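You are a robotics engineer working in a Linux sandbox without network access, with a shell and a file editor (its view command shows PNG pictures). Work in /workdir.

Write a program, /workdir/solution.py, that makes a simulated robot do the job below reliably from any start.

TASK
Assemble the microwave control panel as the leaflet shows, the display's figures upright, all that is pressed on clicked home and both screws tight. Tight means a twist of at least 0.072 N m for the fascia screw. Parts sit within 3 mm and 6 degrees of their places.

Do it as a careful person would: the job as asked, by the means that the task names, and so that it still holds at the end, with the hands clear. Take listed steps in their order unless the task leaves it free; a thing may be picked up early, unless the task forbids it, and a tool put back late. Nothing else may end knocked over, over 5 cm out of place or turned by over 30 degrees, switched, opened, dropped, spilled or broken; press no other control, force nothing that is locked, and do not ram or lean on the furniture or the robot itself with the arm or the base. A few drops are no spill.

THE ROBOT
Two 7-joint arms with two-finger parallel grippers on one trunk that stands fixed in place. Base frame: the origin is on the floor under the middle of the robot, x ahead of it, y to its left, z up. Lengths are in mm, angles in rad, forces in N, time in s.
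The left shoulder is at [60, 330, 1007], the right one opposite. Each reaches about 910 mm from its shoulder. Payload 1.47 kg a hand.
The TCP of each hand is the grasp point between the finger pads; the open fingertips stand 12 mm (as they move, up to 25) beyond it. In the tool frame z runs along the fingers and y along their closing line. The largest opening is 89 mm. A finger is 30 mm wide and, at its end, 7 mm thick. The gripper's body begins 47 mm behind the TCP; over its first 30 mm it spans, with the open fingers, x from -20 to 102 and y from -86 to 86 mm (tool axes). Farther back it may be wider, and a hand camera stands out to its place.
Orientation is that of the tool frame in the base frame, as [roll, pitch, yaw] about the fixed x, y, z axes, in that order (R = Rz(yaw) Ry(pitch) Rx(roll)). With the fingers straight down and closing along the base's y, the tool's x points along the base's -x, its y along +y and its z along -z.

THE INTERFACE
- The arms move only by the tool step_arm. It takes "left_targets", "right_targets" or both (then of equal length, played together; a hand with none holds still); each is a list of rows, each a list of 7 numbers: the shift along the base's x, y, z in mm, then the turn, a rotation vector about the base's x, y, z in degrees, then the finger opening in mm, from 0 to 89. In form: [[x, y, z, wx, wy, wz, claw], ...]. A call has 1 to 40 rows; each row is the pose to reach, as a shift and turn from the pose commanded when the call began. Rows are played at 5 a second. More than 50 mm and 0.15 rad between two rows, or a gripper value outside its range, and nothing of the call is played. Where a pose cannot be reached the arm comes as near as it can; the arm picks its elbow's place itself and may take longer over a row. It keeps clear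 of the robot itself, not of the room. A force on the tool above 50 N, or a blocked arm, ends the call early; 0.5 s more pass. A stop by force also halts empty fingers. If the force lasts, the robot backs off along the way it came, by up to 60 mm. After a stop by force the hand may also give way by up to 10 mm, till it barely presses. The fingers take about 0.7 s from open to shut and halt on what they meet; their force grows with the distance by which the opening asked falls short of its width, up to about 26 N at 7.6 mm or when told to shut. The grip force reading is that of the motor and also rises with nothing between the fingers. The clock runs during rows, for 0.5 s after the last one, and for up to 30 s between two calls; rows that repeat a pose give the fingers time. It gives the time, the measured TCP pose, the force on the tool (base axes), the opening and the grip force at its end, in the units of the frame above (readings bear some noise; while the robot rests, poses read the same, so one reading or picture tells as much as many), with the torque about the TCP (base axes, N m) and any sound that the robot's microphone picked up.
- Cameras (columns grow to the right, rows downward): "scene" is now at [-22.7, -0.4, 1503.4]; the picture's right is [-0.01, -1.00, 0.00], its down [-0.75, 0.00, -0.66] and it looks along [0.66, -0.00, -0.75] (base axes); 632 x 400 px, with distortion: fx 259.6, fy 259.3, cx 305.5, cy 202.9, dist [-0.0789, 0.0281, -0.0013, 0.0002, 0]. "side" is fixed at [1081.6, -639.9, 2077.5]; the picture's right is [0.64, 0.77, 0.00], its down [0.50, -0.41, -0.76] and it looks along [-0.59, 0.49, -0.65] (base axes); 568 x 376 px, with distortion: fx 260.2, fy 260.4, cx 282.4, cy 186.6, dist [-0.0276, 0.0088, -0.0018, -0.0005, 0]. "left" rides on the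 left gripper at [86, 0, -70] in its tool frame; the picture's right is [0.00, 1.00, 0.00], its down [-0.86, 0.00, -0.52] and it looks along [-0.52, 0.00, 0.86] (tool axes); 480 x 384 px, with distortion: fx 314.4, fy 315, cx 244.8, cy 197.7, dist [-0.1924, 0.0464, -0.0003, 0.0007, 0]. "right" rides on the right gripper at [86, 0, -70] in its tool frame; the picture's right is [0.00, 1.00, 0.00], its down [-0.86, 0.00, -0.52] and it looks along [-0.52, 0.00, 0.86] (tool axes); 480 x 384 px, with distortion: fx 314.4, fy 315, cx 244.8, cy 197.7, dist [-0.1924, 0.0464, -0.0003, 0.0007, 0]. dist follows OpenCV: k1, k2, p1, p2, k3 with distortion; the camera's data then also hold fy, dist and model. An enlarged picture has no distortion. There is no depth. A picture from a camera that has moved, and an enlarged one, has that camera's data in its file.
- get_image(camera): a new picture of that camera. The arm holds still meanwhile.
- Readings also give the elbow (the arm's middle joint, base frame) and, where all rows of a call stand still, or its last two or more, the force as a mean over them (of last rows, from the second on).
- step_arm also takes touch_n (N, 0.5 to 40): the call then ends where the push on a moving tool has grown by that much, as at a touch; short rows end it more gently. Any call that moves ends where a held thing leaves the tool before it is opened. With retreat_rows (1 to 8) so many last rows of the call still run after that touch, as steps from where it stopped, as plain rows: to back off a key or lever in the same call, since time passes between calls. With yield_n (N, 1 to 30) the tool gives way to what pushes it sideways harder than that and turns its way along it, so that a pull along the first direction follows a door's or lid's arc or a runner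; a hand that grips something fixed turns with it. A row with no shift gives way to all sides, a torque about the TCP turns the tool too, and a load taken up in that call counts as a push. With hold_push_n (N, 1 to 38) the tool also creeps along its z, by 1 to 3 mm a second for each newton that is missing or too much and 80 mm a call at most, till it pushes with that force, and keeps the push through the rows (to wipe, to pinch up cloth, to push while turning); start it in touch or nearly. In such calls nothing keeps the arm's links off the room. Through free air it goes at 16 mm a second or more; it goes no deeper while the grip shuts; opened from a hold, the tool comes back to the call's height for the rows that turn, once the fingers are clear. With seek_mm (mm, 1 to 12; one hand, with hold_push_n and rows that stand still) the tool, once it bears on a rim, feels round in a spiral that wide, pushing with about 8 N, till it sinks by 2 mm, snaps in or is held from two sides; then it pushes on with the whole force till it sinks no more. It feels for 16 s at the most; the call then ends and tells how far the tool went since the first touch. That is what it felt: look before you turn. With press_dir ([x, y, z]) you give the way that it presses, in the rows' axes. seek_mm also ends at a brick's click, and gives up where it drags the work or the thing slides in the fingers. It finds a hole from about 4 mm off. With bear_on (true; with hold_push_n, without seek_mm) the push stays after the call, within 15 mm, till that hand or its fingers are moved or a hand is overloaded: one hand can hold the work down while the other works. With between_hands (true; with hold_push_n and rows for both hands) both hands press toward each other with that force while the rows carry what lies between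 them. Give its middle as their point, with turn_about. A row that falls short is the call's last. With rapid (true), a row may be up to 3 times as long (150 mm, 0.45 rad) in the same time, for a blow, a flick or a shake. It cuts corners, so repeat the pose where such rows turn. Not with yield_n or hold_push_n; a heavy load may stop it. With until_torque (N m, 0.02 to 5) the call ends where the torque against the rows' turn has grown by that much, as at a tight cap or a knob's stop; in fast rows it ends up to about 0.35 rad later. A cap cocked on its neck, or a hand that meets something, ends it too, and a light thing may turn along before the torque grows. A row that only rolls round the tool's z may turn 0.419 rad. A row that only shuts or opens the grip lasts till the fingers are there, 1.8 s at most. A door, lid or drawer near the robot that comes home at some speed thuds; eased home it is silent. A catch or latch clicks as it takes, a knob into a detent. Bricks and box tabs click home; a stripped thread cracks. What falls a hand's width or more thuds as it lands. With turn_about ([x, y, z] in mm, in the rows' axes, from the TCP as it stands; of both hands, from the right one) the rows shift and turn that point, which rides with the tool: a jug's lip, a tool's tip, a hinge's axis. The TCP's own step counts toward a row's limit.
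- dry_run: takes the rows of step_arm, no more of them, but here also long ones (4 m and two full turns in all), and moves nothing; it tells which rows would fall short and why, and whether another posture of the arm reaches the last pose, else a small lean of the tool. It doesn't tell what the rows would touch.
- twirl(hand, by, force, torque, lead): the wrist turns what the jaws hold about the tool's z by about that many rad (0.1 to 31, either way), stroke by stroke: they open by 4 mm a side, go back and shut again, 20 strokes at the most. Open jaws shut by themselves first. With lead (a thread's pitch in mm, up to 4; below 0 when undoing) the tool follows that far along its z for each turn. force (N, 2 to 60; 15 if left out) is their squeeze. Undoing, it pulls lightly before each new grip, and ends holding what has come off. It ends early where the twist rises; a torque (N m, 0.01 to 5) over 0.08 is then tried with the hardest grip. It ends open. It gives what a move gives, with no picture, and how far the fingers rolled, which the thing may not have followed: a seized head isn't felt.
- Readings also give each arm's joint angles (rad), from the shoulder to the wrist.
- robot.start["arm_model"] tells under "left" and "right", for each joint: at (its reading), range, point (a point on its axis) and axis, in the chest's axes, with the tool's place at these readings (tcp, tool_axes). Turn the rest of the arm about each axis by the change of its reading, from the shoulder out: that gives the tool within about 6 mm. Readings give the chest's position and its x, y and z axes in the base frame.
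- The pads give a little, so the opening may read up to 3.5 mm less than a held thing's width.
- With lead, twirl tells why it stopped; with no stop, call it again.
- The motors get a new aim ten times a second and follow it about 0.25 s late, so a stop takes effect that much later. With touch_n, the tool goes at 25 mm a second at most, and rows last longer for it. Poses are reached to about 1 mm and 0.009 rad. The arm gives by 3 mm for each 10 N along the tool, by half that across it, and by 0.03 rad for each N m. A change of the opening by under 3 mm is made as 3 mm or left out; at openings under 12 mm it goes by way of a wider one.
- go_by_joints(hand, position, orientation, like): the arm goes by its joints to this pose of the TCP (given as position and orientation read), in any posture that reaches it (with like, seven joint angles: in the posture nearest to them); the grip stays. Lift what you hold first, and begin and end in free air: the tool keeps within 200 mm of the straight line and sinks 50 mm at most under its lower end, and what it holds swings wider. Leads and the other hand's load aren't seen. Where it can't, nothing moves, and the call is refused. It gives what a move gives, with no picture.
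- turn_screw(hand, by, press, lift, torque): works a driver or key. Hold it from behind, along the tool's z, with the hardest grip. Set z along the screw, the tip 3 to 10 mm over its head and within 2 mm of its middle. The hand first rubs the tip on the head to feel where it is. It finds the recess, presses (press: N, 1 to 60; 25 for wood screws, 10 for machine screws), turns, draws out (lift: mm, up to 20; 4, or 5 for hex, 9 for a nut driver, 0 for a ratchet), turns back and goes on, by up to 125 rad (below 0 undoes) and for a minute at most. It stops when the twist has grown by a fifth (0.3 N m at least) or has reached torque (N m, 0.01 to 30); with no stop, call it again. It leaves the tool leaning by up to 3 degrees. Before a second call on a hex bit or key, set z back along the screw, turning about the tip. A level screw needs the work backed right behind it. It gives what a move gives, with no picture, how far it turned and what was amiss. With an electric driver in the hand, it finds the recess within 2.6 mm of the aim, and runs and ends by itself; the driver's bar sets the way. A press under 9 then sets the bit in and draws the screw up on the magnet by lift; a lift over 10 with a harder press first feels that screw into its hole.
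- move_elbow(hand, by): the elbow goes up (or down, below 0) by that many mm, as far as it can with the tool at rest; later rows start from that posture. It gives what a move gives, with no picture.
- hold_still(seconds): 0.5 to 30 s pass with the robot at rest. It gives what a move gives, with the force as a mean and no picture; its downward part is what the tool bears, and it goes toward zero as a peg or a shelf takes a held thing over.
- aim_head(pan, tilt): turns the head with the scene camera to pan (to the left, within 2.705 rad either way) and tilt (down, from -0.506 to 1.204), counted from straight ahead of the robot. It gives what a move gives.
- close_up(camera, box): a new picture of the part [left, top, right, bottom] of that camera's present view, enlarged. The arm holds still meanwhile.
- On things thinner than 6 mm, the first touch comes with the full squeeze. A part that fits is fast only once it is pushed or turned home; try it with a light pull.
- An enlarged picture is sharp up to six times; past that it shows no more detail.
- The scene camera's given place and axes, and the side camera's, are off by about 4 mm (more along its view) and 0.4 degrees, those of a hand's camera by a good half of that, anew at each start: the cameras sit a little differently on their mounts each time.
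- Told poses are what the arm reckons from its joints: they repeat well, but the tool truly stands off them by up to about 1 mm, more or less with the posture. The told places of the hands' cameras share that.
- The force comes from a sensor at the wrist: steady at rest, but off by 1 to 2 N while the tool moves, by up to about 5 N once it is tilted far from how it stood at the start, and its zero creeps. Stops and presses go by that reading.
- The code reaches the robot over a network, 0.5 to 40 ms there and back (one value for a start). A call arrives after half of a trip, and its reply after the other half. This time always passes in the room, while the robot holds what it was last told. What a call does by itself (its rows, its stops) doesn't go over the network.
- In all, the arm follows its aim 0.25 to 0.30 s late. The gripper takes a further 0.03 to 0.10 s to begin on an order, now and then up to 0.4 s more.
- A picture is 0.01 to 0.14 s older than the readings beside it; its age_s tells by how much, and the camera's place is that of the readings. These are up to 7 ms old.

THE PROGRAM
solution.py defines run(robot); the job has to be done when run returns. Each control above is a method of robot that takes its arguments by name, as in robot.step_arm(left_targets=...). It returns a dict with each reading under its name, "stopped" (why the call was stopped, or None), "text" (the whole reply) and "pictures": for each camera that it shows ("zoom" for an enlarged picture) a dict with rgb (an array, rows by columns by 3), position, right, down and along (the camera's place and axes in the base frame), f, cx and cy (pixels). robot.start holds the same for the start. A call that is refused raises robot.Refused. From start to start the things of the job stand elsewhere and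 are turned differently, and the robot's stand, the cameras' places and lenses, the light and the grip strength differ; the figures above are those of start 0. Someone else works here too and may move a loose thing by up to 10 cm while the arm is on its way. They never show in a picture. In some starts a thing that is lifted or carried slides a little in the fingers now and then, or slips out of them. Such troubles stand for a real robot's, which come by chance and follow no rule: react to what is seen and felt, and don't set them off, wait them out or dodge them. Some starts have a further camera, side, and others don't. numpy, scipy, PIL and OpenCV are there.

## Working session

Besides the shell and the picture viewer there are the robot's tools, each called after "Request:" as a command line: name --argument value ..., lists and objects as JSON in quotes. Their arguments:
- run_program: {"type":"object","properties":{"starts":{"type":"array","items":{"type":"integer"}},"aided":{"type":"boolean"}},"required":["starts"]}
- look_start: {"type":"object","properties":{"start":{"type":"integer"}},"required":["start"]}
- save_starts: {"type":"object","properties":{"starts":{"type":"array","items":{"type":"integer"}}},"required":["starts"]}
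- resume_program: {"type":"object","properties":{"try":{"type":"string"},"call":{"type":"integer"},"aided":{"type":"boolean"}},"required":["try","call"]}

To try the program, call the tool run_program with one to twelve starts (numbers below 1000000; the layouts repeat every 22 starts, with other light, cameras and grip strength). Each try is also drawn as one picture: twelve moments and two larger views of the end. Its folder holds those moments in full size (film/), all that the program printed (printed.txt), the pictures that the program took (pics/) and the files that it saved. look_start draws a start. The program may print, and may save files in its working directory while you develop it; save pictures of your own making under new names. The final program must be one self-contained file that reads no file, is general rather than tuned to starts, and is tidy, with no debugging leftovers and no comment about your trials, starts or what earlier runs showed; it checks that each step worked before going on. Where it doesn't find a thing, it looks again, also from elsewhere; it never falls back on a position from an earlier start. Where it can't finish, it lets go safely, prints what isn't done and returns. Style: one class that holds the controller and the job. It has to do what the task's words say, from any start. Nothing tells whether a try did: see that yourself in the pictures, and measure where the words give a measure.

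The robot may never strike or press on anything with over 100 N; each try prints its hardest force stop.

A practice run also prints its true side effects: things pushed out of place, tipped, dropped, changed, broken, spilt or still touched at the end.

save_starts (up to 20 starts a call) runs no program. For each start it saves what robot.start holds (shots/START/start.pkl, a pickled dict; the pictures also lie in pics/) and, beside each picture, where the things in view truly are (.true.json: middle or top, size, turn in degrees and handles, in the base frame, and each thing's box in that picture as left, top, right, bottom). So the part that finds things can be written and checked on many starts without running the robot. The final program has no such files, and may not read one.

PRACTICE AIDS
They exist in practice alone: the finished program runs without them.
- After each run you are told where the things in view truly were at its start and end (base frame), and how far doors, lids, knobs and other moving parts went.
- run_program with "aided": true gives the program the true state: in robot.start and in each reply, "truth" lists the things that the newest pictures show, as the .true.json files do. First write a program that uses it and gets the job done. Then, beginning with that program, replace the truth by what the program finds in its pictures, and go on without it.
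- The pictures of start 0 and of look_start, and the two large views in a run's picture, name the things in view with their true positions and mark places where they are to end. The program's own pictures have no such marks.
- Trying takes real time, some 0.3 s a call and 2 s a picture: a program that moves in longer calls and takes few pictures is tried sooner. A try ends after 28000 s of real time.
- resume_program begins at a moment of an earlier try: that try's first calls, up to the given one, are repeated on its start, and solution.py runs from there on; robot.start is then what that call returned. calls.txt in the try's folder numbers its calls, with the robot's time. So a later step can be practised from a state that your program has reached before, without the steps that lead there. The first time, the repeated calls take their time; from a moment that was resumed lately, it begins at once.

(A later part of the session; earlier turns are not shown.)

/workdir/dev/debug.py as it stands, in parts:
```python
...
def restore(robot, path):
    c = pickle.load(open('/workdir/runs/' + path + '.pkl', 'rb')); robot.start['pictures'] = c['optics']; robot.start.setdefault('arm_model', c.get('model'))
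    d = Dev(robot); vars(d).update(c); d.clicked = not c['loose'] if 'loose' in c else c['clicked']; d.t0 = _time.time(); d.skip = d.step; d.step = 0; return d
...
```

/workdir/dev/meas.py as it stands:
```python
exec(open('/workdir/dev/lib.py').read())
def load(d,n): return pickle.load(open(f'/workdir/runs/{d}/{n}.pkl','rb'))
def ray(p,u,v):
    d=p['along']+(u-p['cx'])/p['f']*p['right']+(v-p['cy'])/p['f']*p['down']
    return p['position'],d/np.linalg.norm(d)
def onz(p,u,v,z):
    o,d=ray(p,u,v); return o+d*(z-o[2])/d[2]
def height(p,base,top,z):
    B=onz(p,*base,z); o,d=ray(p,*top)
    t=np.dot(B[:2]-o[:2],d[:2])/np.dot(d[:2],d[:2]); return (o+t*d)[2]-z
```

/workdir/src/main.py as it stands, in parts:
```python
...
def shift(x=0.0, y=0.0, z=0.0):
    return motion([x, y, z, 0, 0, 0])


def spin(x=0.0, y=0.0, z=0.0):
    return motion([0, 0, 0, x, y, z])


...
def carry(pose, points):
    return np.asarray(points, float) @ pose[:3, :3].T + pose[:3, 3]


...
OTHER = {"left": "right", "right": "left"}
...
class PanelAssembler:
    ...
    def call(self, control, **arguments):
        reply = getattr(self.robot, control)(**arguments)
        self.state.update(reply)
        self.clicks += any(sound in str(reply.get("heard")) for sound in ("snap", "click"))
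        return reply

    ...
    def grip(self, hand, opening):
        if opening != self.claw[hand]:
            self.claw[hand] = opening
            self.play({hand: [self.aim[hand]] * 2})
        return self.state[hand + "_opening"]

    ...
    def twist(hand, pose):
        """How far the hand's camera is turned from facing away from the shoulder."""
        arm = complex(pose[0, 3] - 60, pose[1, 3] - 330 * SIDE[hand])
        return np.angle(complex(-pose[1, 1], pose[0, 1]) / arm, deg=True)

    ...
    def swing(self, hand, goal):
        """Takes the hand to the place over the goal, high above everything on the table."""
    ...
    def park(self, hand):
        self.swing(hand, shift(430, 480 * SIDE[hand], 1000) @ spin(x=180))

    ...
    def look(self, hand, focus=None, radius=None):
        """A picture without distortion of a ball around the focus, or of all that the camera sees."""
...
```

View /tmp/m.png

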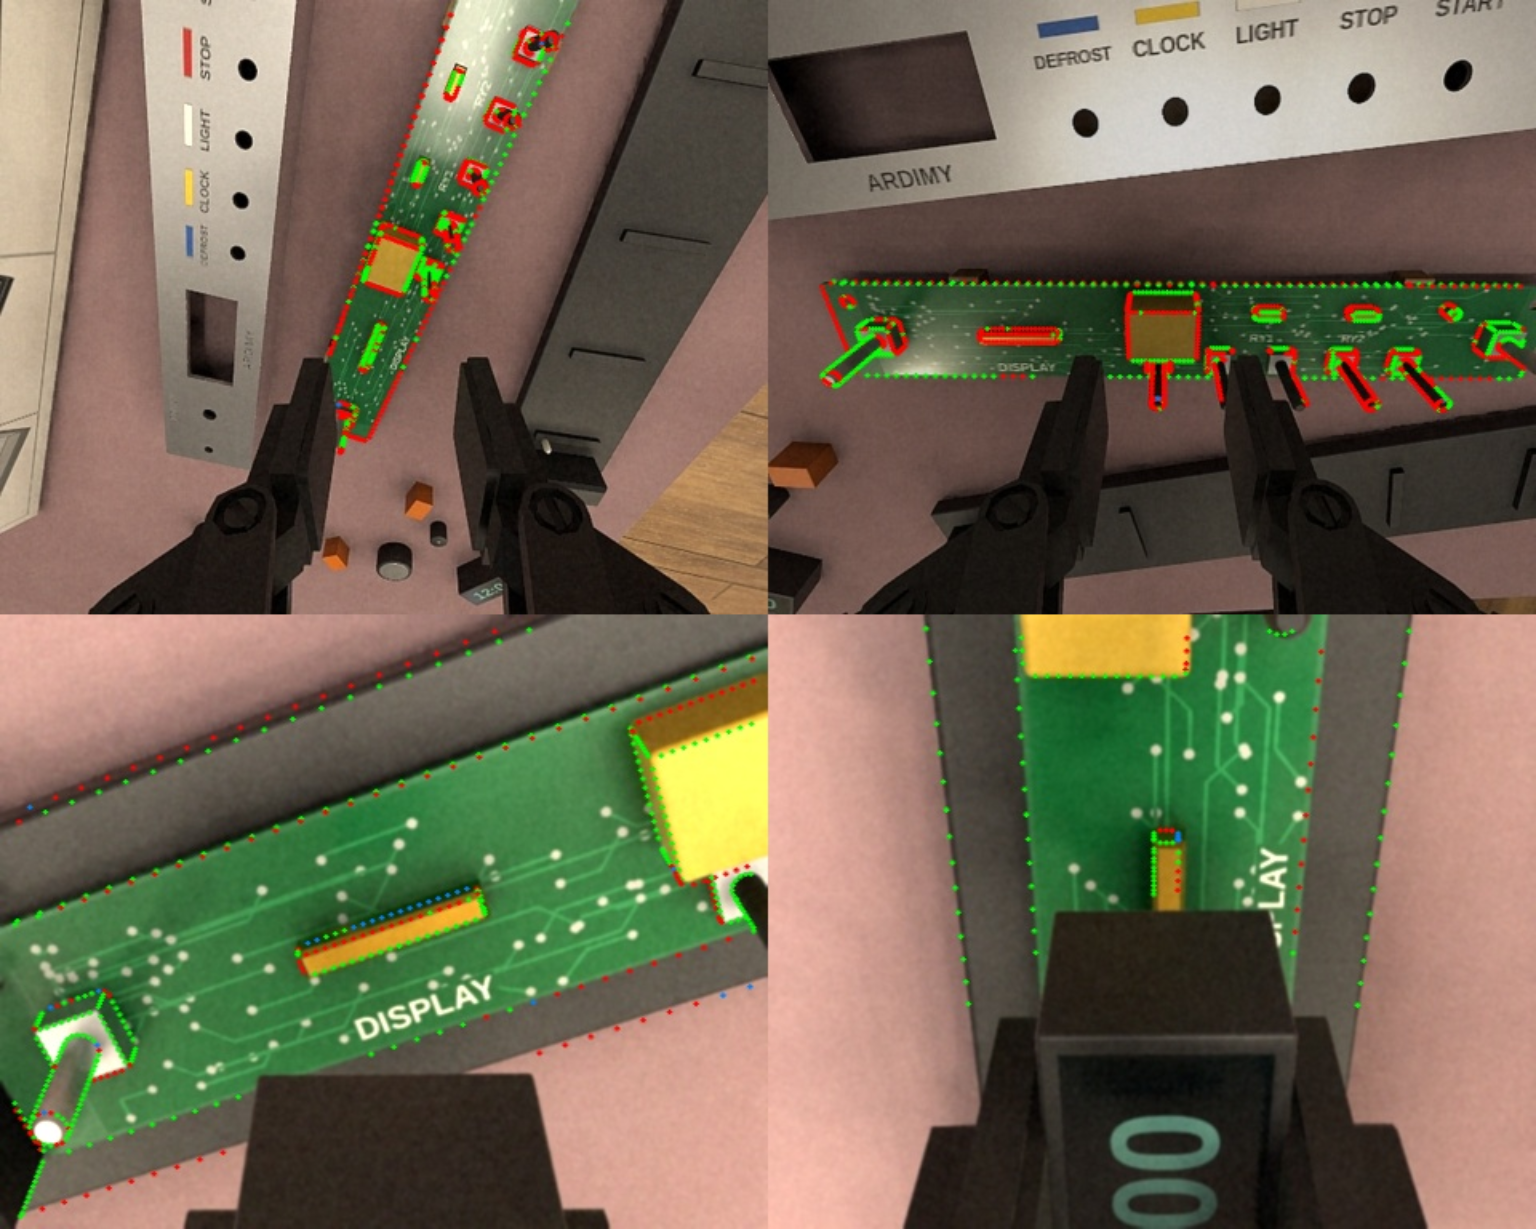

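```bash
cd /workdir; diff <(sed -n '1,/^class Dev/p' runs/059_start67/solution.py) <(sed -n '1,/^class Dev/p' runs/062_start67/solution.py) | head -220; tail -3 runs/062_start67/solution.py
```

```text
53a54,58
> def lie_of(pose):
>     """The one of the ways to lie on the table that a pose comes nearest to."""
>     return max(LIES, key=lambda lie: lie[2, :3] @ pose[2, :3])
> 
> 
88a94
> SOCKETS = {"display": (16.9, 3), "relay": (6.4, 2.9), "buzzer": (3.4, 0), "knob": (4.1, 0), "button": (3.4, 0)}
107c113
<                 stands=stands, symmetry=symmetry, push=push, within=within, support=[])
---
>                 stands=stands, symmetry=symmetry, push=push, within=within, support=[], socket=SOCKETS.get(shape))
148a155
> UPRIGHT, ON_SIDE, ON_END, ON_TOP = LIES = (spin(), spin(x=90), spin(x=90) @ spin(z=90), spin(x=180))
173a181
>         self.fallen = set()
300,306c308,309
<     def swing(self, hand, goal):
<         """Takes the hand to the place over the goal, high above everything on the table."""
<         if self.aim[hand][2, 3] < CRUISE - 5:
<             self.glide(hand, self.overhead(hand, self.aim[hand]))
<         goal = self.overhead(hand, goal)
<         if abs(change(self.aim[hand], goal)).max() < 0.1:
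<             return
---
>     def leap(self, hand, goal):
>         """Moves the arm by its joints, through free air."""
312a316,327
>     def swing(self, hand, goal):
>         """Takes the hand to the place over the goal, high above everything on the table."""
>         if self.aim[hand][2, 3] < CRUISE - 5:
>             self.glide(hand, self.overhead(hand, self.aim[hand]))
>         goal = self.overhead(hand, goal)
>         if abs(change(self.aim[hand], goal)).max() > 0.1:
>             try:
>                 self.leap(hand, goal)
>             except self.robot.Refused:
>                 self.leap(hand, shift(520, 200 * SIDE[hand], 950) @ spin(x=180))
>                 self.leap(hand, goal)
> 
421c436,437
<         offsets = np.array(list(product(steps, steps, [0])))
---
>         lie = lie_of(pose)
>         offsets = carry(inv(lie), list(product(steps, steps, [0])))
427,428c443,444
<         count = int(np.radians(twist) * norm((cloud - pivot)[:, :2], axis=1).max() / (1.5 * step))
<         turns = [shift(*pivot) @ spin(z=angle) @ shift(*-pivot)
---
>         count = int(np.radians(twist) * norm(cloud - pivot, axis=1).max() / (1.5 * step))
>         turns = [shift(*pivot) @ spin(*angle * lie[2, :3]) @ shift(*-pivot)
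510c526
<         return self.fit(shape, self.search(shape, pose, views, span, twist), views, slack)
---
>         return self.fit(shape, self.search(shape, pose, views, span, twist), views, slack, pivot=inv(lie_of(pose)))
563c579
<         _, _, length, width, _, height = part.shape[0]
---
>         inspect = self.inspect_long if part.shape[0][2] > 100 else self.inspect_small
571,583c587
<                 guess = shift(z=part.stands) @ guess
<                 if length > 100:
<                     views = [self.look(hand, carry(guess, (u * length, 0, height)), 62) for u in (-0.8, 0, 0.8)]
<                     slack = (20, 20, 4, 0, 0, 20)
<                     pose, _ = best(self.match(part.shape, guess @ turn, views, 22, 3, slack) for turn in EITHER_WAY)
<                     pose, quality = best(self.fit(part.shape, pose @ turn, views, slack) for turn in EITHER_WAY)
<                     pose[2, 3] = guess[2, 3]
<                 else:
<                     views = [self.look(hand, carry(guess, (0, 0, height / 2)), 25 + 0.9 * length)]
<                     twist = 90 if length < 2 * width else 14 * bool(width)
<                     pose, quality = self.match(part.shape, guess, views, 11, twist, (20, 20, 0, 0, 0, 20))
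<                 if part.name == "display" and quality > 0.45:
<                     pose, quality = best((pose @ turn, self.legibility(views[0], pose @ turn)) for turn in EITHER_WAY)
---
>                 pose, quality = inspect(hand, part, shift(z=part.stands) @ guess)
585c589
<                     part.pose, part.room, part.view = pose, self.room(overview, part.shape, pose), views[0]
---
>                     part.pose, part.room = pose, self.room(overview, part.shape, self.middle(part, pose))
588a593,630
>     def inspect_long(self, hand, part, guess):
>         """The pose of a long part near a guess, from three close pictures, and how well it fits."""
>         _, _, length, _, _, height = part.shape[0]
>         views = [self.look(hand, carry(guess, (u * length, 0, height)), 62) for u in (-0.8, 0, 0.8)]
>         slack = (20, 20, 4, 0, 0, 20)
>         pose, _ = best(self.match(part.shape, guess @ turn, views, 22, 3, slack) for turn in EITHER_WAY)
>         pose, quality = best(self.fit(part.shape, pose @ turn, views, slack) for turn in EITHER_WAY)
>         return shift(z=guess[2, 3] - pose[2, 3]) @ pose, quality
> 
>     def inspect_small(self, hand, part, guess):
>         """The pose of a small part near a guess, and how well it fits. One that has fallen may lie any way."""
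>         _, _, length, width, _, height = part.shape[0]
>         part.view = self.look(hand, carry(guess, (0, 0, height / 2)), 25 + 0.9 * length)
>         fallen, fits = part.name in self.fallen and part.socket, []
>         for lie, turn in product(LIES[:3 if fallen else 1], (0,) if length > 20 else (0, 90)):
>             pose = guess @ spin(z=turn) @ shift(z=self.halves(part, lie)[2]) @ lie @ shift(z=-height / 2)
>             twist = 14 if length > 20 else 45 * bool(width or lie is not UPRIGHT)
>             fits.append(self.match(part.shape, pose, [part.view], 11, twist, (20, 20, 0, 0, 0, 20)))
>         pose, quality = best(fits)
>         if quality > 0.45 and lie_of(pose) is UPRIGHT:
>             flipped = pose @ shift(z=height) @ ON_TOP
>             if fallen and self.fit([(0, 0, *part.socket, 0, 0)], flipped, [part.view], (0.5, 0.5, 0, 0, 0, 0))[1] > 0.5:
>                 return flipped, quality
>             if part.name == "display":
>                 return best((pose @ turn, self.legibility(part.view, pose @ turn)) for turn in EITHER_WAY)
>         return pose, quality
> 
>     @staticmethod
>     def halves(part, lie):
>         """Half the length, width and height of a part that lies this way."""
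>         _, _, length, width, _, height = part.shape[0]
>         return abs(lie[:3, :3]) @ (length, width or length, height / 2)
> 
>     @staticmethod
>     def middle(part, pose):
>         """The level frame in the middle of a part, however it lies."""
>         return pose @ shift(z=part.shape[0][5] / 2) @ inv(lie_of(pose))
> 
621c663,664
<         pose, quality = self.match(shape, pose, views, 8, 3 * bool(shape[0][3]), slack)
---
>         pose, quality = best(self.match(shape, shift(z=height) @ pose, views, 8, 3 * bool(shape[0][3]), slack)
>                              for height in (0, -2.5, 2.5))
725c768
<         hover = shift(z=45) @ part.pose @ plan.turn @ plan.grip
---
>         hover, height = shift(z=45) @ part.pose @ plan.turn @ plan.grip, part.pose[2, 3]
728c771
<         goal = shift(z=max(0, TABLE + part.stands - 0.5 - part.pose[2, 3])) @ part.pose @ plan.grip
---
>         goal = shift(z=max(0, height - 0.5 - part.pose[2, 3])) @ part.pose @ plan.grip
774a818,842
>     @staticmethod
>     def free_place(part, y):
>         """A pose on the near side of the table with room around it."""
>         cost = norm((MAP - (540, y)) * (3, 0.5), axis=2) - 10 * np.minimum(part.room, 32 + min(30, part.shape[0][2]))
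>         return shift(*MAP[np.unravel_index(cost.argmin(), cost.shape)], TABLE) @ spin(z=-90)
> 
>     def tip(self, part):
>         """Takes a fallen part from above and sets it down with the hand leaning far over, onto its next side."""
>         half_span, _, half_height = self.halves(part, lie_of(part.pose))
>         foot, ways = self.middle(part, part.pose) @ shift(z=-half_height), []
> 
>         def leaning(tilt):
>             tip = shift(0, 4, 2 + 13 * np.sin(np.radians(tilt))) @ spin(x=tilt)
>             return tip @ FINGERS_DOWN @ shift(z=-self.fingertips(2 * half_span))
> 
>         for hand, turn, tilt in product(SIDE, EITHER_WAY, (0, 8, 16)):
>             tool = foot @ turn @ leaning(tilt)
>             if self.reachable(hand, tool):
>                 ways.append((5 * tilt + abs(self.twist(hand, tool)), hand, inv(part.pose) @ tool))
>         if not ways:
>             raise RuntimeError(f"no hand reaches the fallen {part.name}")
>         _, hand, grip = min(ways, key=lambda way: way[0])
>         self.pick(part, SimpleNamespace(hand=hand, grip=grip, span=2 * half_span, turn=UPRIGHT))
>         self.set_down(hand, self.free_place(part, 150 * SIDE[hand]) @ leaning(70) @ part.in_hand)
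> 
776,787c844,856
<         """Picks a part up so that it can be fitted, by way of a nearer place if need be."""
<         part = self.find_screw() if name == "screw" else self.find(new_part(name))
<         plan = self.plan(part, self.panel.pose @ shift(*seat))
<         if plan:
<             return self.pick(part, plan)
<         cost = norm(MAP - (540, 0), axis=2) - 10 * np.minimum(part.room, 40)
<         place = shift(*MAP[np.unravel_index(cost.argmin(), cost.shape)], TABLE) @ spin(z=-90)
<         plan = None if part.stands else self.plan(part, place)
<         if plan:
<             self.pick(part, plan)
<             self.set_down(plan.hand, place)
<         raise RuntimeError(f"no hand reaches both the {name} and its seat")
---
>         """Picks a part up so that it can be fitted, after standing it up or bringing it nearer if need be."""
>         for _ in range(6):
>             part = self.find_screw() if name == "screw" else self.find(new_part(name))
>             if lie_of(part.pose) is not UPRIGHT:
>                 self.tip(part)
>             elif plan := self.plan(part, self.panel.pose @ shift(*seat)):
>                 return self.pick(part, plan)
>             elif not part.stands and (plan := self.plan(part, self.free_place(part, 0))):
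>                 self.pick(part, plan)
>                 self.set_down(plan.hand, self.free_place(part, 0))
>             else:
>                 break
>         raise RuntimeError(f"no hand can bring the {name} to its seat")
896c965,966
<             if self.clicked or -6 < after - goal[2, 3] < part.within:
---
>             aside = norm(change(goal, self.pose(hand))[:2])
>             if self.clicked or aside < 8 and -6 < after - goal[2, 3] < part.within:
1022c1092
<                 del self.held[hand]
---
>                 self.fallen.add(self.held.pop(hand).name)
    except SystemExit: pass
    except RuntimeError as e: print('GAVE UP', e)
```

```bash
cd /workdir; for r in 059_start67 062_start67; do echo == $r; ls -la --time-style=full-iso runs/$r/solution.py; sed -n '1,/STEP 7/p' runs/$r/log.txt | grep -E "calibrate|locate q|measure_held q|insert q" | cut -c1-140; done
```

```text
== 059_start67
-rw-r--r-- 1 agent agent 62781 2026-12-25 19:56:05.297192942 +0000 runs/059_start67/solution.py
  20   28.1     m005 calibrate q=0.95 [642.9 70.8 740.2]@-84.7 d [2.5 3.2 0.2 0.0 0.0 -0.2]
  20   28.1   calibrate right [-2.04 -0.47 -0.82  0.25 -0.23 -0.11 -0.17] [642.9 70.8 740.2]@-84.7
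  33   45.0     m006 calibrate q=0.95 [643.5 70.3 740.3]@-84.3 d [3.4 1.8 0.1 0.0 0.0 0.5]
  33   45.0   calibrate left [-0.08 -2.08  0.42  0.02 -0.4  -0.33 -0.09] [643.5 70.3 740.3]@-84.3
  43   57.2     m011 locate q=0.65 [740.1 50.6 750.1]@-89.8 d [-0.3 -0.6 0.1 0.0 0.0 0.0]
  46   61.0     m012 measure_held q=0.70 [740.1 50.7 750.9]@-89.7 d [-0.0 0.2 0.8 -0.3 0.1 0.2] [0.7]
  52   67.6     m013 locate q=0.67 [643.3 70.1 740.9]@-84.3 d [-0.2 -0.2 0.6 0.0 0.0 -0.0]
  53   67.6     m014 measure_held q=0.70 [643.9 70.1 805.0]@-84.5 d [0.1 0.0 0.1 -0.0 -0.1 0.1] [0.7, 0.69, 0.43, 0.53, 0.45]
  68   88.2     m016 locate q=0.99 [610.2 299.8 741.0]@-63.2 d [0.2 0.5 1.0 0.0 0.0 0.0]
  71   91.8     m017 measure_held q=0.96 [610.2 299.9 741.2]@-62.9 d [-0.1 0.1 0.2 0.1 -0.2 0.2] [0.96]
  77   98.4     m018 locate q=0.80 [643.2 70.3 740.3]@-84.2 d [-0.1 0.2 -0.6 0.0 0.0 0.1]
  78   98.4     m019 measure_held q=0.95 [636.4 139.7 799.1]@-84.4 d [0.1 0.1 -6.2 -1.1 -0.2 -0.1] [0.58, 0.56, 0.62, 0.95, 0.95]
  81  102.9     m020 insert q=0.76 [643.7 71.2 740.3]@-84.4 d [0.5 0.9 -0.0 0.0 0.0 -0.2]
  95  122.6     m022 locate q=0.98 [602.1 447.3 740.7]@-90.0 d [0.4 -0.5 0.7 0.0 0.0 0.0]
  98  126.2     m023 measure_held q=0.91 [601.8 447.2 740.8]@-90.0 d [-0.2 -0.2 0.1 0.1 -0.2 0.0] [0.91]
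 104  132.8     m024 locate q=0.71 [642.9 70.6 742.1]@-84.2 d [-0.3 0.3 1.8 0.0 0.0 -0.0]
 105  132.8     m025 measure_held q=0.94 [665.9 -31.4 804.4]@-84.3 d [0.2 0.0 0.0 0.2 -0.5 0.0] [0.94, 0.94, 0.45, 0.5, 0.46]
 108  137.9     m026 insert q=0.63 [643.2 71.4 741.9]@-84.2 d [0.3 0.9 -0.1 0.0 0.0 0.0]
== 062_start67
-rw-r--r-- 1 agent agent 66889 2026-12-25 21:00:25.980091610 +0000 runs/062_start67/solution.py
  20   28.4     m005 calibrate q=0.95 [643.3 70.9 739.5]@-84.8 d [2.9 3.2 -0.5 0.0 0.0 -0.2]
  20   28.4   calibrate right [-1.73 -0.91 -0.68  0.25 -0.31 -0.05  0.01] [643.3 70.9 739.5]@-84.8
  33   45.2     m006 calibrate q=0.96 [643.2 70.2 739.8]@-84.4 d [3.7 1.7 0.2 0.0 0.0 0.4]
  33   45.2   calibrate left [-0.3  -2.27  0.5   0.02 -0.35 -0.17  0.04] [643.2 70.2 739.8]@-84.4
  43   57.6     m011 locate q=0.61 [739.9 50.5 749.6]@-90.0 d [-1.0 0.6 -0.4 0.0 0.0 -0.1]
  43   57.6     m012 locate q=0.60 [739.8 50.5 749.5]@-90.0 d [-1.0 0.7 2.0 0.0 0.0 -0.1]
  43   57.6     m013 locate q=0.61 [740.1 50.6 750.7]@-90.0 d [-0.8 0.7 -1.8 0.0 0.0 -0.1]
  46   62.0     m014 measure_held q=0.69 [740.0 50.9 750.4]@-89.8 d [-0.1 0.4 -0.2 -0.5 0.3 0.2] [0.69]
  52   68.8     m015 locate q=0.61 [643.4 70.0 740.3]@-84.5 d [0.2 -0.2 0.6 0.0 0.0 -0.0]
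  52   68.8     m016 locate q=0.45 [643.1 71.9 738.5]@-84.1 d [-0.1 1.6 1.3 0.0 0.0 0.3]
  52   68.8     m017 locate q=0.61 [643.4 70.0 740.4]@-84.5 d [0.2 -0.2 -1.9 0.0 0.0 -0.0]
  53   68.8     m018 measure_held q=0.70 [642.5 70.2 803.3]@-84.5 d [0.1 0.0 0.1 -0.1 -0.0 0.0] [0.7, 0.69, 0.41, 0.52, 0.42]
  68   90.0     m020 locate q=0.99 [610.4 300.1 741.0]@-63.3 d [0.1 0.9 1.0 0.0 0.0 -0.0]
  68   90.0     m021 locate q=0.99 [610.3 300.1 741.0]@-63.3 d [0.1 0.9 3.5 0.0 0.0 -0.0]
  68   90.0     m022 locate q=0.99 [610.4 300.0 741.0]@-63.3 d [0.1 0.9 -1.5 0.0 0.0 -0.0]
  71   93.8     m023 measure_held q=0.96 [610.3 299.9 740.8]@-63.2 d [0.2 -0.1 -0.1 0.0 -0.0 0.1] [0.96]
  77  102.1     m024 locate q=0.80 [643.3 70.5 739.8]@-84.4 d [-0.1 0.5 -0.5 0.0 0.0 0.0]
  77  102.1     m025 locate q=0.80 [643.3 70.5 739.8]@-84.4 d [-0.1 0.5 1.9 0.0 0.0 0.0]
  77  102.1     m026 locate q=0.79 [643.3 70.5 739.9]@-84.4 d [-0.1 0.5 -3.0 0.0 0.0 0.0]
  78  102.1     m027 measure_held q=0.96 [636.7 140.2 801.1]@-84.3 d [0.1 0.0 -2.8 -0.1 0.0 -0.1] [0.56, 0.96, 0.96, 0.96, 0.38]
  81  107.4     m028 insert q=0.74 [643.4 71.4 739.5]@-84.6 d [0.1 0.8 -0.3 0.0 0.0 -0.2]
  95  127.1     m031 locate q=0.98 [602.1 447.1 740.8]@0.0 d [-0.1 0.9 0.8 0.0 0.0 -0.0]
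  95  127.1     m032 locate q=0.98 [602.1 447.1 740.7]@0.0 d [-0.1 0.9 3.2 0.0 0.0 0.0]
  95  127.1     m033 locate q=0.98 [602.2 447.1 740.9]@0.0 d [-0.0 0.8 -1.6 0.0 0.0 -0.0]
  98  130.8     m034 measure_held q=0.93 [602.2 447.2 740.8]@-90.0 d [0.1 0.1 -0.1 0.1 -0.3 -0.0] [0.93]
 104  137.5     m035 locate q=0.70 [643.4 70.7 742.1]@-84.4 d [0.1 0.2 2.3 0.0 0.0 -0.0]
 104  137.5     m036 locate q=0.59 [641.6 71.1 738.0]@-84.5 d [-1.7 0.6 0.7 0.0 0.0 -0.0]
 104  137.5     m037 locate q=0.69 [643.5 70.7 742.2]@-84.4 d [0.2 0.2 -0.1 0.0 0.0 -0.0]
 105  137.5     m038 measure_held q=0.94 [665.6 -30.4 803.6]@-84.5 d [0.1 0.1 -0.3 0.2 -0.4 -0.0] [0.94, 0.94, 0.32, 0.51, 0.49]
 108  143.3     m039 insert q=0.67 [643.7 71.7 741.3]@-84.3 d [0.3 1.0 -0.9 0.0 0.0 0.1]
 118  159.1     m040 locate q=0.73 [643.2 70.9 741.5]@-84.4 d [-0.2 0.2 -0.6 0.0 0.0 0.0]
 118  159.1     m041 locate q=0.75 [643.1 70.3 740.8]@-84.4 d [-0.3 -0.4 1.2 0.0 0.0 0.0]
 118  159.1     m042 locate q=0.69 [643.0 70.7 742.5]@-84.5 d [-0.4 0.0 -2.2 0.0 0.0 -0.1]
```

```bash
cd /workdir; ls dev; cat dev/build.sh; ls runs/074_start21/*.pkl | grep cp; cat /tmp/e.py | head -40
```

```text
b.sh
build.sh
bundle.py
debug.py
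dims.py
e1.py
e10.py
e11.py
e12.py
e13.py
e14.py
e15.py
e16.py
e17.py
e18.py
e19.py
e2.py
e20.py
e21.py
e22.py
e3.py
e4.py
e5.py
e6.py
e7.py
e8.py
e9.py
g1.py
g2.py
g3.py
g4.py
ins.py
lib.py
meas.py
mm.py
mont.py
off.py
qs.py
sc.sh
sm.sh
vis.py
#!/bin/bash
cd /workdir; cat src/main.py dev/debug.py "$@" > solution.py; python3 -c "import ast;ast.parse(open('solution.py').read())"
runs/074_start21/cp114.pkl
runs/074_start21/cp33.pkl
runs/074_start21/cp60.pkl
runs/074_start21/cp87.pkl
STOP = 13
_pick = Dev.pick
def _droppick(s, part, plan):
    _pick(s, part, plan)
    if part.name == 'screw' and s.step not in s.dropped and lie_of(part.pose) is UPRIGHT:
        s.dropped.add(s.step); rng = np.random.default_rng(int(abs(part.pose[0, 3] * 1000)))
        if s.step == 13 and 12 in s.really or s.step == 12 and rng.random() < 0.3: return
        s.really.add(s.step)
        hand = plan.hand; far = rng.random() < 0.6
        way = s.panel.pose[:2, 3] - part.pose[:2, 3]; way = way / norm(way) * rng.uniform(0, 50) * far
        path = s.way(s.aim[hand], shift(*(way + rng.normal(0, 3, 2)), rng.uniform(20, 70) if far else 5) @ s.aim[hand], 20, 2)
        held = s.held.pop(hand); s.play({hand: path[:-1]}); s.claw[hand] = 20; s.play({hand: path[-1:] * 6}); s.grip(hand, 0); s.held[hand] = held
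        s.call('hold_still', seconds=2); s.look(hand)
        s.log('DROP', [(t['centre'], t['yaw'], t.get('tilt')) for t in _truth(s, 'screw') if 'block' not in t['name']])
        raise RuntimeError('dropped on purpose')
Dev.pick = _droppick; Dev.dropped = set(); Dev.really = set()
_att = Dev.attempt
def _att2(s, what, action, *a):
    if 2 <= s.step <= 9: s.step += 1; return True
    return _att(s, what, action, *a)
Dev.attempt = _att2
```

```bash
cd /workdir; cat dev/bundle.py; cat dev/dims.py | head -60
```

```text
exec(open('/workdir/dev/meas.py').read()); exec(open('/workdir/dev/vis.py').read())
import glob, sys
from scipy.optimize import least_squares
DIM=dict(hb=10,hp=39.,hhole=2.3,hpu=158,pinu=138,pinv=14,pinr=2,pint=22,pintr=1.1,posta=6.5,postb=22.5,
 bt=1.6,bhr=2.5,shr=3,sht=35.6,shtr=2.2,str=2.6,stt=33.6,sttr=1.7,sv=-12,dha=15.2,dhb=1.7,dht=7.6,rha=5.2,rhb=1.7,rht=6.6,r1=30,r2=68,rv=11,du=-70,dv=0,bzu=103,bzv=12,bzr=2.2,bzt=6.6,tu=-12,tv=9,ta=13,tb=10,tt=19.6,
 ft=29.5,fsr=2.75,fkr=4.2,fbr=3.75,fwa=29,fwb=13,fbv=11,fba=8,fbb=1.6,
 da=28,db=12,dh=23,ra=10,rb=7,rh=17,zr=7,zh=14,zd=1.2,kr=15,kh=17,kc=12,ur=8,uh=12,sr=4.5,sh=25.5,sb=23,ss=2.4,sp=18,ka=35,kb=16,kz=17)
def shape(n,d,eye):
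    g=type('o',(),d)
    if n=='housing':
        S=[(0,0,176,36,0,g.hb)]+[(s*158,0,8.5,24.5,g.hb,g.hp-1.5) for s in(-1,1)]
        E=[rect(0,0,176,36,g.hb,60,20),rect(0,0,176,36,0,60,20),uprights(0,0,176,36,1,g.hb-1,3)]
        for s in(-1,1): E+=[ring(s*g.hpu,0,g.hhole,g.hp),ring(s*g.pinu,g.pinv,g.pintr,g.pint,10),flanks(s*g.pinu,g.pinv,g.pinr,13,19,eye),rect(s*158,0,g.posta,g.postb,g.hp,4,10)]
    elif n=='board':
        S=[(0,0,146,22,0,g.bt),(g.tu,g.tv,g.ta,g.tb,0,g.tt)]; E=[rect(0,0,146,22,g.bt,60,12),rect(g.tu,g.tv,g.ta,g.tb,g.tt,6,6)]
        for s in(-1,1):
            S+=[(s*126,0,6,6,0,9.6),(s*126,0,g.shr,0,0,g.sht-1.5)]
            E+=[ring(s*138,14,g.bhr,g.bt),ring(s*126,0,g.shtr,g.sht),flanks(s*126,0,g.shr,12,32,eye)]
        for u in(-13,13,39,65,91):
            S+=[(u,g.sv,5,5,0,5.6),(u,g.sv,g.str,0,0,g.stt-1.5)]; E+=[ring(u,g.sv,g.sttr,g.stt,10),flanks(u,g.sv,g.str,9,30,eye)]
        E+=[rect(g.du,g.dv,g.dha,g.dhb,g.dht,10,2),rect(g.r1,g.rv,g.rha,g.rhb,g.rht,5,2),rect(g.r2,g.rv,g.rha,g.rhb,g.rht,5,2),ring(g.bzu,g.bzv,g.bzr,g.bzt,12)]
    elif n=='fascia':
        S=[(0,0,170,28,0,g.ft)]; E=[rect(0,0,170,28,g.ft,60,14),rect(-70,0,g.fwa,g.fwb,g.ft,14,8)]
        for s in(-1,1): E+=[ring(s*158,0,g.fsr,g.ft),ring(s*126,0,g.fkr,g.ft)]
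        for u in(-13,13,39,65,91): E+=[ring(u,-12,g.fbr,g.ft),rect(u,g.fbv,g.fba,g.fbb,g.ft,4,1)]
    elif n in('display','relay'):
        a,b,h=(g.da,g.db,g.dh) if n=='display' else (g.ra,g.rb,g.rh)
        S=[(0,0,a,b,0,h)]; E=[rect(0,0,a,b,h,20,14),rect(0,0,a,b,0,20,14),uprights(0,0,a,b,0,h,10)]
    elif n in('buzzer','knob','button'):
        r,h={'buzzer':(g.zr,g.zh),'knob':(g.kr,g.kh),'button':(g.ur,g.uh)}[n]
        S=[(0,0,r,0,0,h)]; E=[ring(0,0,r,h,40),ring(0,0,r,0,40),flanks(0,0,r,0,h,eye,8)]
        if n=='buzzer': E+=[ring(0,0,g.zd,h)]
        if n=='knob': E+=[ring(0,0,g.kc,h,40)]
    elif n=='block':
        S=[(0,0,g.ka,g.kb,0,g.kz)]; E=[rect(0,0,g.ka,g.kb,g.kz,20,10)]
        for s in(-1,1):
            S+=[(s*g.sp,0,g.sr,0,g.sb,g.sh-1),(s*g.sp,0,g.ss,0,0,g.sb+1)]
            E+=[ring(s*g.sp,0,g.sr,g.sh-1,24),ring(s*g.sp,0,g.sr,g.sb,24),flanks(s*g.sp,0,g.ss,g.kz,g.sb,eye,4)]
    return np.vstack(E),S
def camof(p,m):
    A=np.array([p['right'],p['down'],p['along']]); A=Rot.from_matrix(A).as_matrix()
    return dict(C=p['position']+A.T@m[:3],A=Rot.from_rotvec(m[3:6]/200).as_matrix()@A,f=p['f']*(1+m[6]/200),cx=p['cx'],cy=p['cy'])
def init(D):
    th=pickle.load(open(f'/workdir/runs/{D}/things.pkl','rb')); P={}
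    for n,k,z in[('housing','housing',740),('board','board',750),('fascia','panel fascia',740),('display','module',740),('relay','relay',740),('buzzer','buzzer',740),('knob','knob',740),('button','red panel button',740)]:
        t=sorted([t for t in th if t['name'].endswith(k)],key=lambda t:t['centre'][0])[0]; P[n]=np.array([*t['centre'][:2],z,t['yaw']],float)
    sc=[t for t in th if t['name'].endswith('screw')]
    if len(sc)==2: P['block']=np.array([*np.mean([t['centre'][:2] for t in sc],0),740,sc[0]['yaw']])
    V=[]
    for f in sorted(glob.glob(f'/workdir/runs/{D}/v*.pkl')):
        p=pickle.load(open(f,'rb')); p['n']=f[:-4].split('_')[-1]; p['img']=cv2.GaussianBlur(p['rgb'].astype(np.float32),(0,0),1.0); p['file']=f
        p['k']=np.zeros(3); p['o']=p['n']+p['hand'][0]; V.append(p)
    V=[p for p in V if p['n'] in P]
    return {p['o']:P[p['n']].copy() for p in V},V
def measure(p,m,pose,d,wmm):
    cam=camof(p,m); cam['C']=cam['C']+p['k']; R=Rz(pose[3]); eye=R.T@(cam['C']-pose[:3])
    E,S=shape(p['n'],d,eye); W=E[:,:3]@R.T+pose[:3]; uv=project(cam,W); t=project(cam,W+0.1*E[:,3:]@R.T)-uv
    L=np.linalg.norm(t,axis=1); nrm=(t/L[:,None])[:,::-1]*(-1,1); sc=cam['f']/np.linalg.norm(eye-E[:,:3],axis=1)
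    ok=~hidden(E[:,:3],eye,S)&(uv>6).all(1)&(uv<(474,378)).all(1)&(L>0.02*sc)
    s,g=probe(p['img'],uv,nrm,wmm*np.median(sc[ok]),1)
    ok&=g>0.7
    p['m']=(ok,(uv+s[:,None]*nrm)[ok],nrm[ok],sc[ok],np.minimum(g[ok]/5,1)); p['eye']=eye; p['uv']=uv
def resid(p,m,pose,d,k):
    cam=camof(p,m); cam['C']=cam['C']+k; ok,q,n,sc,w=p['m']
    E=shape(p['n'],d,p['eye'])[0][ok]
    return ((project(cam,E[:,:3]@Rz(pose[3]).T+pose[:3])-q)*n).sum(1)/sc
def solve(P,V,M,d,free,wmm,sk,sig):
    for p in V: measure(p,M[p['hand']],P[p['o']],d,wmm)
    idx={}; n=0
    def add(k,c):
        nonlocal n; idx[k]=np.arange(n,n+c); n+=c
    for h in M: add(h,7)
    for k in P: add(k,4)
    for k in free: add(k,1)
    for i in range(len(V)): add(i,3)
    for it in range(3):
        H=np.eye(n)*1e-3; G=np.zeros(n)
        for i,p in enumerate(V):
            m,po,k=M[p['hand']],P[p['o']],p['k']; r=resid(p,m,po,d,k); J=[]; I=[]; e=1e-3
            for j in range(7): J.append(resid(p,m+e*np.eye(7)[j],po,d,k)); I.append(idx[p['hand']][j])
            for j in range(4): J.append(resid(p,m,po+e*np.eye(4)[j],d,k)); I.append(idx[p['o']][j])
            for j in range(3): J.append(resid(p,m,po,d,k+e*np.eye(3)[j])); I.append(idx[i][j])
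            for q in free:
                if q in USE[p['n']]: J.append(resid(p,m,po,{**d,q:d[q]+e},k)); I.append(idx[q][0])
            J=(np.array(J)-r).T/e; w=p['m'][4]/(1+(r/sig)**2)**2/0.3**2; I=np.array(I); p['r']=r
            H[np.ix_(I,I)]+=J.T@(J*w[:,None]); G[I]+=J.T@(w*r)
            H[idx[i],idx[i]]+=1/sk**2; G[idx[i]]+=k/sk**2
        for h in M: s=np.array([2,2,2,1,1,1,1.]); H[idx[h],idx[h]]+=1/s**2; G[idx[h]]+=M[h]/s**2
        for k in P: H[idx[k][2],idx[k][2]]+=1; G[idx[k][2]]+=(P[k][2]-(750 if k[:5]=='board' else 740))
        for q in free: H[idx[q],idx[q]]+=1/4; G[idx[q]]+=(d[q]-DIM[q])/4
        x=-np.linalg.solve(H,G)
        for h in M: M[h]=M[h]+x[idx[h]]
        for k in P: P[k]=P[k]+x[idx[k]]
        for q in free: d[q]+=x[idx[q][0]]
        for i,p in enumerate(V): p['k']=p['k']+x[idx[i]]
USE={}
for n in 'housing board fascia display relay buzzer knob button block'.split():
    e=np.array([50.,60,200]); E0=shape(n,DIM,e)[0]; USE[n]={q for q in DIM if np.abs(shape(n,{**DIM,q:DIM[q]+.1},e)[0]-E0).max()>1e-6}
def draw(p):
    im=p['rgb'][:,:,::-1].copy(); ok=p['m'][0]
    for q,r in zip(p['uv'][ok],p['r']): cv2.circle(im,tuple((q*16).astype(int)),14,(0,255,0) if abs(r)<0.2 else (0,0,255),-1,cv2.LINE_AA,4)
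    return im
if __name__=='__main__':
    D=sys.argv[1]; P,V=init(D); M={h:np.zeros(7) for h in('left','right')}; d=dict(DIM)
    for w,sig in[(4,2),(3,1.5),(2,1)]: solve(P,V,M,d,[],w,0.1,sig)
    for w,sig in[(2.5,1),(2,.7),(1.5,.5),(1,.4),(.7,.3),(.6,.25)]: solve(P,V,M,d,[k for k in DIM if k not in('bt','ft')],w,0.3,sig)
    print(M); print(P); print({k:round(float(v),2) for k,v in d.items()})
    print(np.std([p['k'] for p in V],0),np.abs([p['k'] for p in V]).max(0),np.median([np.median(abs(p['r'])) for p in V]))
    pickle.dump((P,V,M,d),open(f'/tmp/{D}.pkl','wb'))
import sys; sys.path.insert(0,'/workdir/dev')
from off import *
import collections
def collect():
    S=collections.defaultdict(list)
    for s in (22,23,25,26,27,28,29,30):
        th=pickle.load(open(f'runs/027_start{s}/things.pkl','rb')); H=[t for t in th if 'housing' in t['name']][0]
        for h in SIDE:
            F=[f'runs/027_start{s}/c_{h}{i}.pkl' for i in range(7)]; P0=shift(*H['centre'][:2],740)@spin(z=H['yaw'])
            P,lens,q=calib(F,P0@motion([3,-3,0,0,0,0.7])); V=[load(f,lens) for f in F]
            e=np.array([change(P,A.fit(SHAPES['housing'],P,[v],(20,20,0,0,0,0))[0])[:2] for v in V]); end=shift(-SIDE[h]*158)
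            print(s,h[0],lens*[1,1,1,1,1,1,100],change(P0@end,P@end)[:3],'q %.2f sc %.2f'%(q,np.sqrt((e**2).mean())))
            S['housing'].append([P,V])
    for D in ('005_start0','005_start2'):
        th=pickle.load(open(f'runs/{D}/things.pkl','rb')); P={}
        for n,k,z in[('housing','housing',740),('board','board',750),('fascia','panel fascia',740),('display','module',740),('relay','relay',740),('buzzer','buzzer',740),('knob','knob',740),('button','red panel button',740)]:
            t=sorted([t for t in th if t['name'].endswith(k)],key=lambda t:t['centre'][0])[0]; P[n]=shift(*t['centre'][:2],z)@spin(z=t['yaw'])
        sc=[t for t in th if t['name'].endswith('screw')]
        if len(sc)==2: P['block']=shift(*np.mean([t['centre'][:2] for t in sc],0),740)@spin(z=sc[0]['yaw'])
        for h in SIDE:
            F=sorted(glob.glob(f'runs/{D}/v*_{h}_housing.pkl'))
            if not F: continue
            _,lens,q=calib(F,P['housing']); print(D,h,lens,q)
            for n in P:
                V=[load(f,lens) for f in sorted(glob.glob(f'runs/{D}/v*_{h}_{n}.pkl'))]
                if V and n!='housing':
                    p,q=A.match(shp(n),P[n],V,6,3); print('  ',n,change(P[n],p)[[0,1,2,5]],'%.2f'%q); S[n].append([p,V])
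    return S
def shp(n): return SHAPES[n] if n!='block' else SHAPES[n]+placed(SHAPES['screw'],18,0,8)+placed(SHAPES['screw'],-18,0,8)
def refine(n,sets):
    sh=np.array(shp(n),float)
    for it in range(4):
        H=np.zeros((len(sh),6,6)); G=np.zeros((len(sh),6)); qs=[]
        for e in sets:
            e[0],q=A.fit(sh,e[0],e[1],(20,20,0.3,0,0,20),windows=(1,.7,.7)); qs.append(q)
            for v in e[1]:
                p=A.fit(sh,e[0],[v],(.15,.15,.05,0,0,0.05),windows=(.7,))[0]
                cam,X,N,g,c=A.edges(v,sh,p,1.0 if it<2 else 0.7)
                for k,(u,w,a,b,z0,z1) in enumerate(sh):
                    d=X[:,:2]-(u,w); on=(abs((abs(d)-(a,b)).max(1) if b else norm(d,axis=1)-a)<1e-6)&(X[:,2]>z0-1e-6)&(X[:,2]<z1+1e-6)
                    t=(X[on,2]-z0)/(z1-z0) if z1>z0 else np.ones(on.sum()); Nn=N[on]; d=d[on]
                    J=np.c_[Nn[:,:2],Nn[:,0]*d[:,0]/a+(0 if b else Nn[:,1]*d[:,1]/a),Nn[:,1]*d[:,1]/b if b else 0*t,Nn[:,2]*(1-t),Nn[:,2]*t]
                    W=c[on]/(1+(g[on]/0.4)**2)**2; H[k]+=(J.T*W)@J; G[k]+=(J.T*W)@g[on]
        for k in range(len(sh)):
            flat=sh[k,4]==sh[k,5]; sh[k]+=np.linalg.solve(H[k]+np.eye(6)*1.0,G[k])
            if flat: sh[k,4]=sh[k,5]
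    print(n,'q %.2f'%np.mean(qs))
    for a,b in zip(np.array(shp(n),float),sh): print('   ',a,b-a)
if __name__=='__main__':
    S=collect(); pickle.dump(S,open('/tmp/sets.pkl','wb'))
    for n in S: refine(n,S[n])
```

```bash
cd /workdir; cat > /tmp/e2.py <<'E'
RESUME='074_start21/cp60'; CALLS0=60
def _collect(s):
    out=[]
    for hand,us in (('left',(-130,-70,-5,50)),('right',(-5,45,90,125))):
        s.park(OTHER[hand]); s.grip(hand,89)
        for u in us:
            focus=carry(s.panel.pose,(u,0,26))
            for yaw,lean in ((-90,0),(-45,0),(0,0),(45,0),(90,0),(0,-28)):
                goal=shift(*focus)@spin(y=lean)@spin(z=yaw)@spin(x=180)@shift(z=-115)
                if abs(s.twist(hand,goal))>135: continue
                try: s.swing(hand,goal)
                except Exception as e: continue
                s.call('hold_still',seconds=0.5)
                v=s.look(hand,focus,36); v.image=v.image.astype(np.float16); out.append((hand,u,yaw,v))
    pickle.dump((s.panel.pose,out),open('views.pkl','wb'))
def run(robot):
    _collect(restore(robot,RESUME))
E
dev/build.sh /tmp/e2.py
```

```text
(no output)
```

Request:
resume_program --try "074_start21" --call 60

```text
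start 21: the program ran to its end; ended at 238 s after 148 calls; force stops 0; side effects: none; picture: runs/075_start21/film.png
truly, at the start (base frame, mm): panel housing middle [612.0, 23.0, 759.0], turned -83.0 degrees; panel circuit board middle [728.0, 54.0, 768.0], turned -96.0 degrees; panel fascia middle [823.0, 66.0, 755.0], turned -89.0 degrees; display module middle [581.0, 326.0, 751.0], turned -119.0 degrees; plug-in relay middle [667.0, 255.0, 748.0], turned -100.0 degrees; plug-in relay middle [714.0, 346.0, 748.0], turned -52.0 degrees; buzzer middle [640.0, 292.0, 747.0], turned -93.0 degrees; blue panel button middle [701.0, -122.0, 746.0], turned -78.0 degrees; yellow panel button middle [623.0, -204.0, 746.0], turned -111.0 degrees; white panel button middle [519.0, -322.0, 746.0], turned -90.0 degrees; red panel button middle [554.0, -223.0, 746.0], turned -68.0 degrees; green panel button middle [700.0, -286.0, 746.0], turned -70.0 degrees; panel knob middle [664.0, 341.0, 748.0], turned -59.0 degrees; panel knob middle [824.0, 368.0, 748.0], turned -75.0 degrees; fascia screw middle [713.0, -178.0, 757.0], turned -67.0 degrees; fascia screw middle [728.0, -212.0, 757.0], turned -67.0 degrees
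truly, at the end (base frame, mm): panel housing middle [612.0, 23.0, 759.0], turned -83.0 degrees; panel circuit board middle [612.0, 23.0, 774.0], turned -83.0 degrees; panel fascia middle [823.0, 66.0, 755.0], turned -89.0 degrees; display module middle [581.0, 326.0, 751.0], turned -119.0 degrees; plug-in relay middle [667.0, 255.0, 748.0], turned -100.0 degrees; plug-in relay middle [714.0, 346.0, 748.0], turned -52.0 degrees; buzzer middle [640.0, 292.0, 747.0], turned -93.0 degrees; blue panel button middle [701.0, -122.0, 746.0], turned -78.0 degrees; yellow panel button middle [623.0, -204.0, 746.0], turned -111.0 degrees; white panel button middle [519.0, -322.0, 746.0], turned -90.0 degrees; red panel button middle [554.0, -223.0, 746.0], turned -68.0 degrees; green panel button middle [700.0, -286.0, 746.0], turned -70.0 degrees; panel knob middle [664.0, 341.0, 748.0], turned -59.0 degrees; panel knob middle [824.0, 368.0, 748.0], turned -75.0 degrees; fascia screw middle [713.0, -178.0, 757.0], turned -67.0 degrees; fascia screw middle [728.0, -212.0, 757.0], turned -67.0 degrees
```

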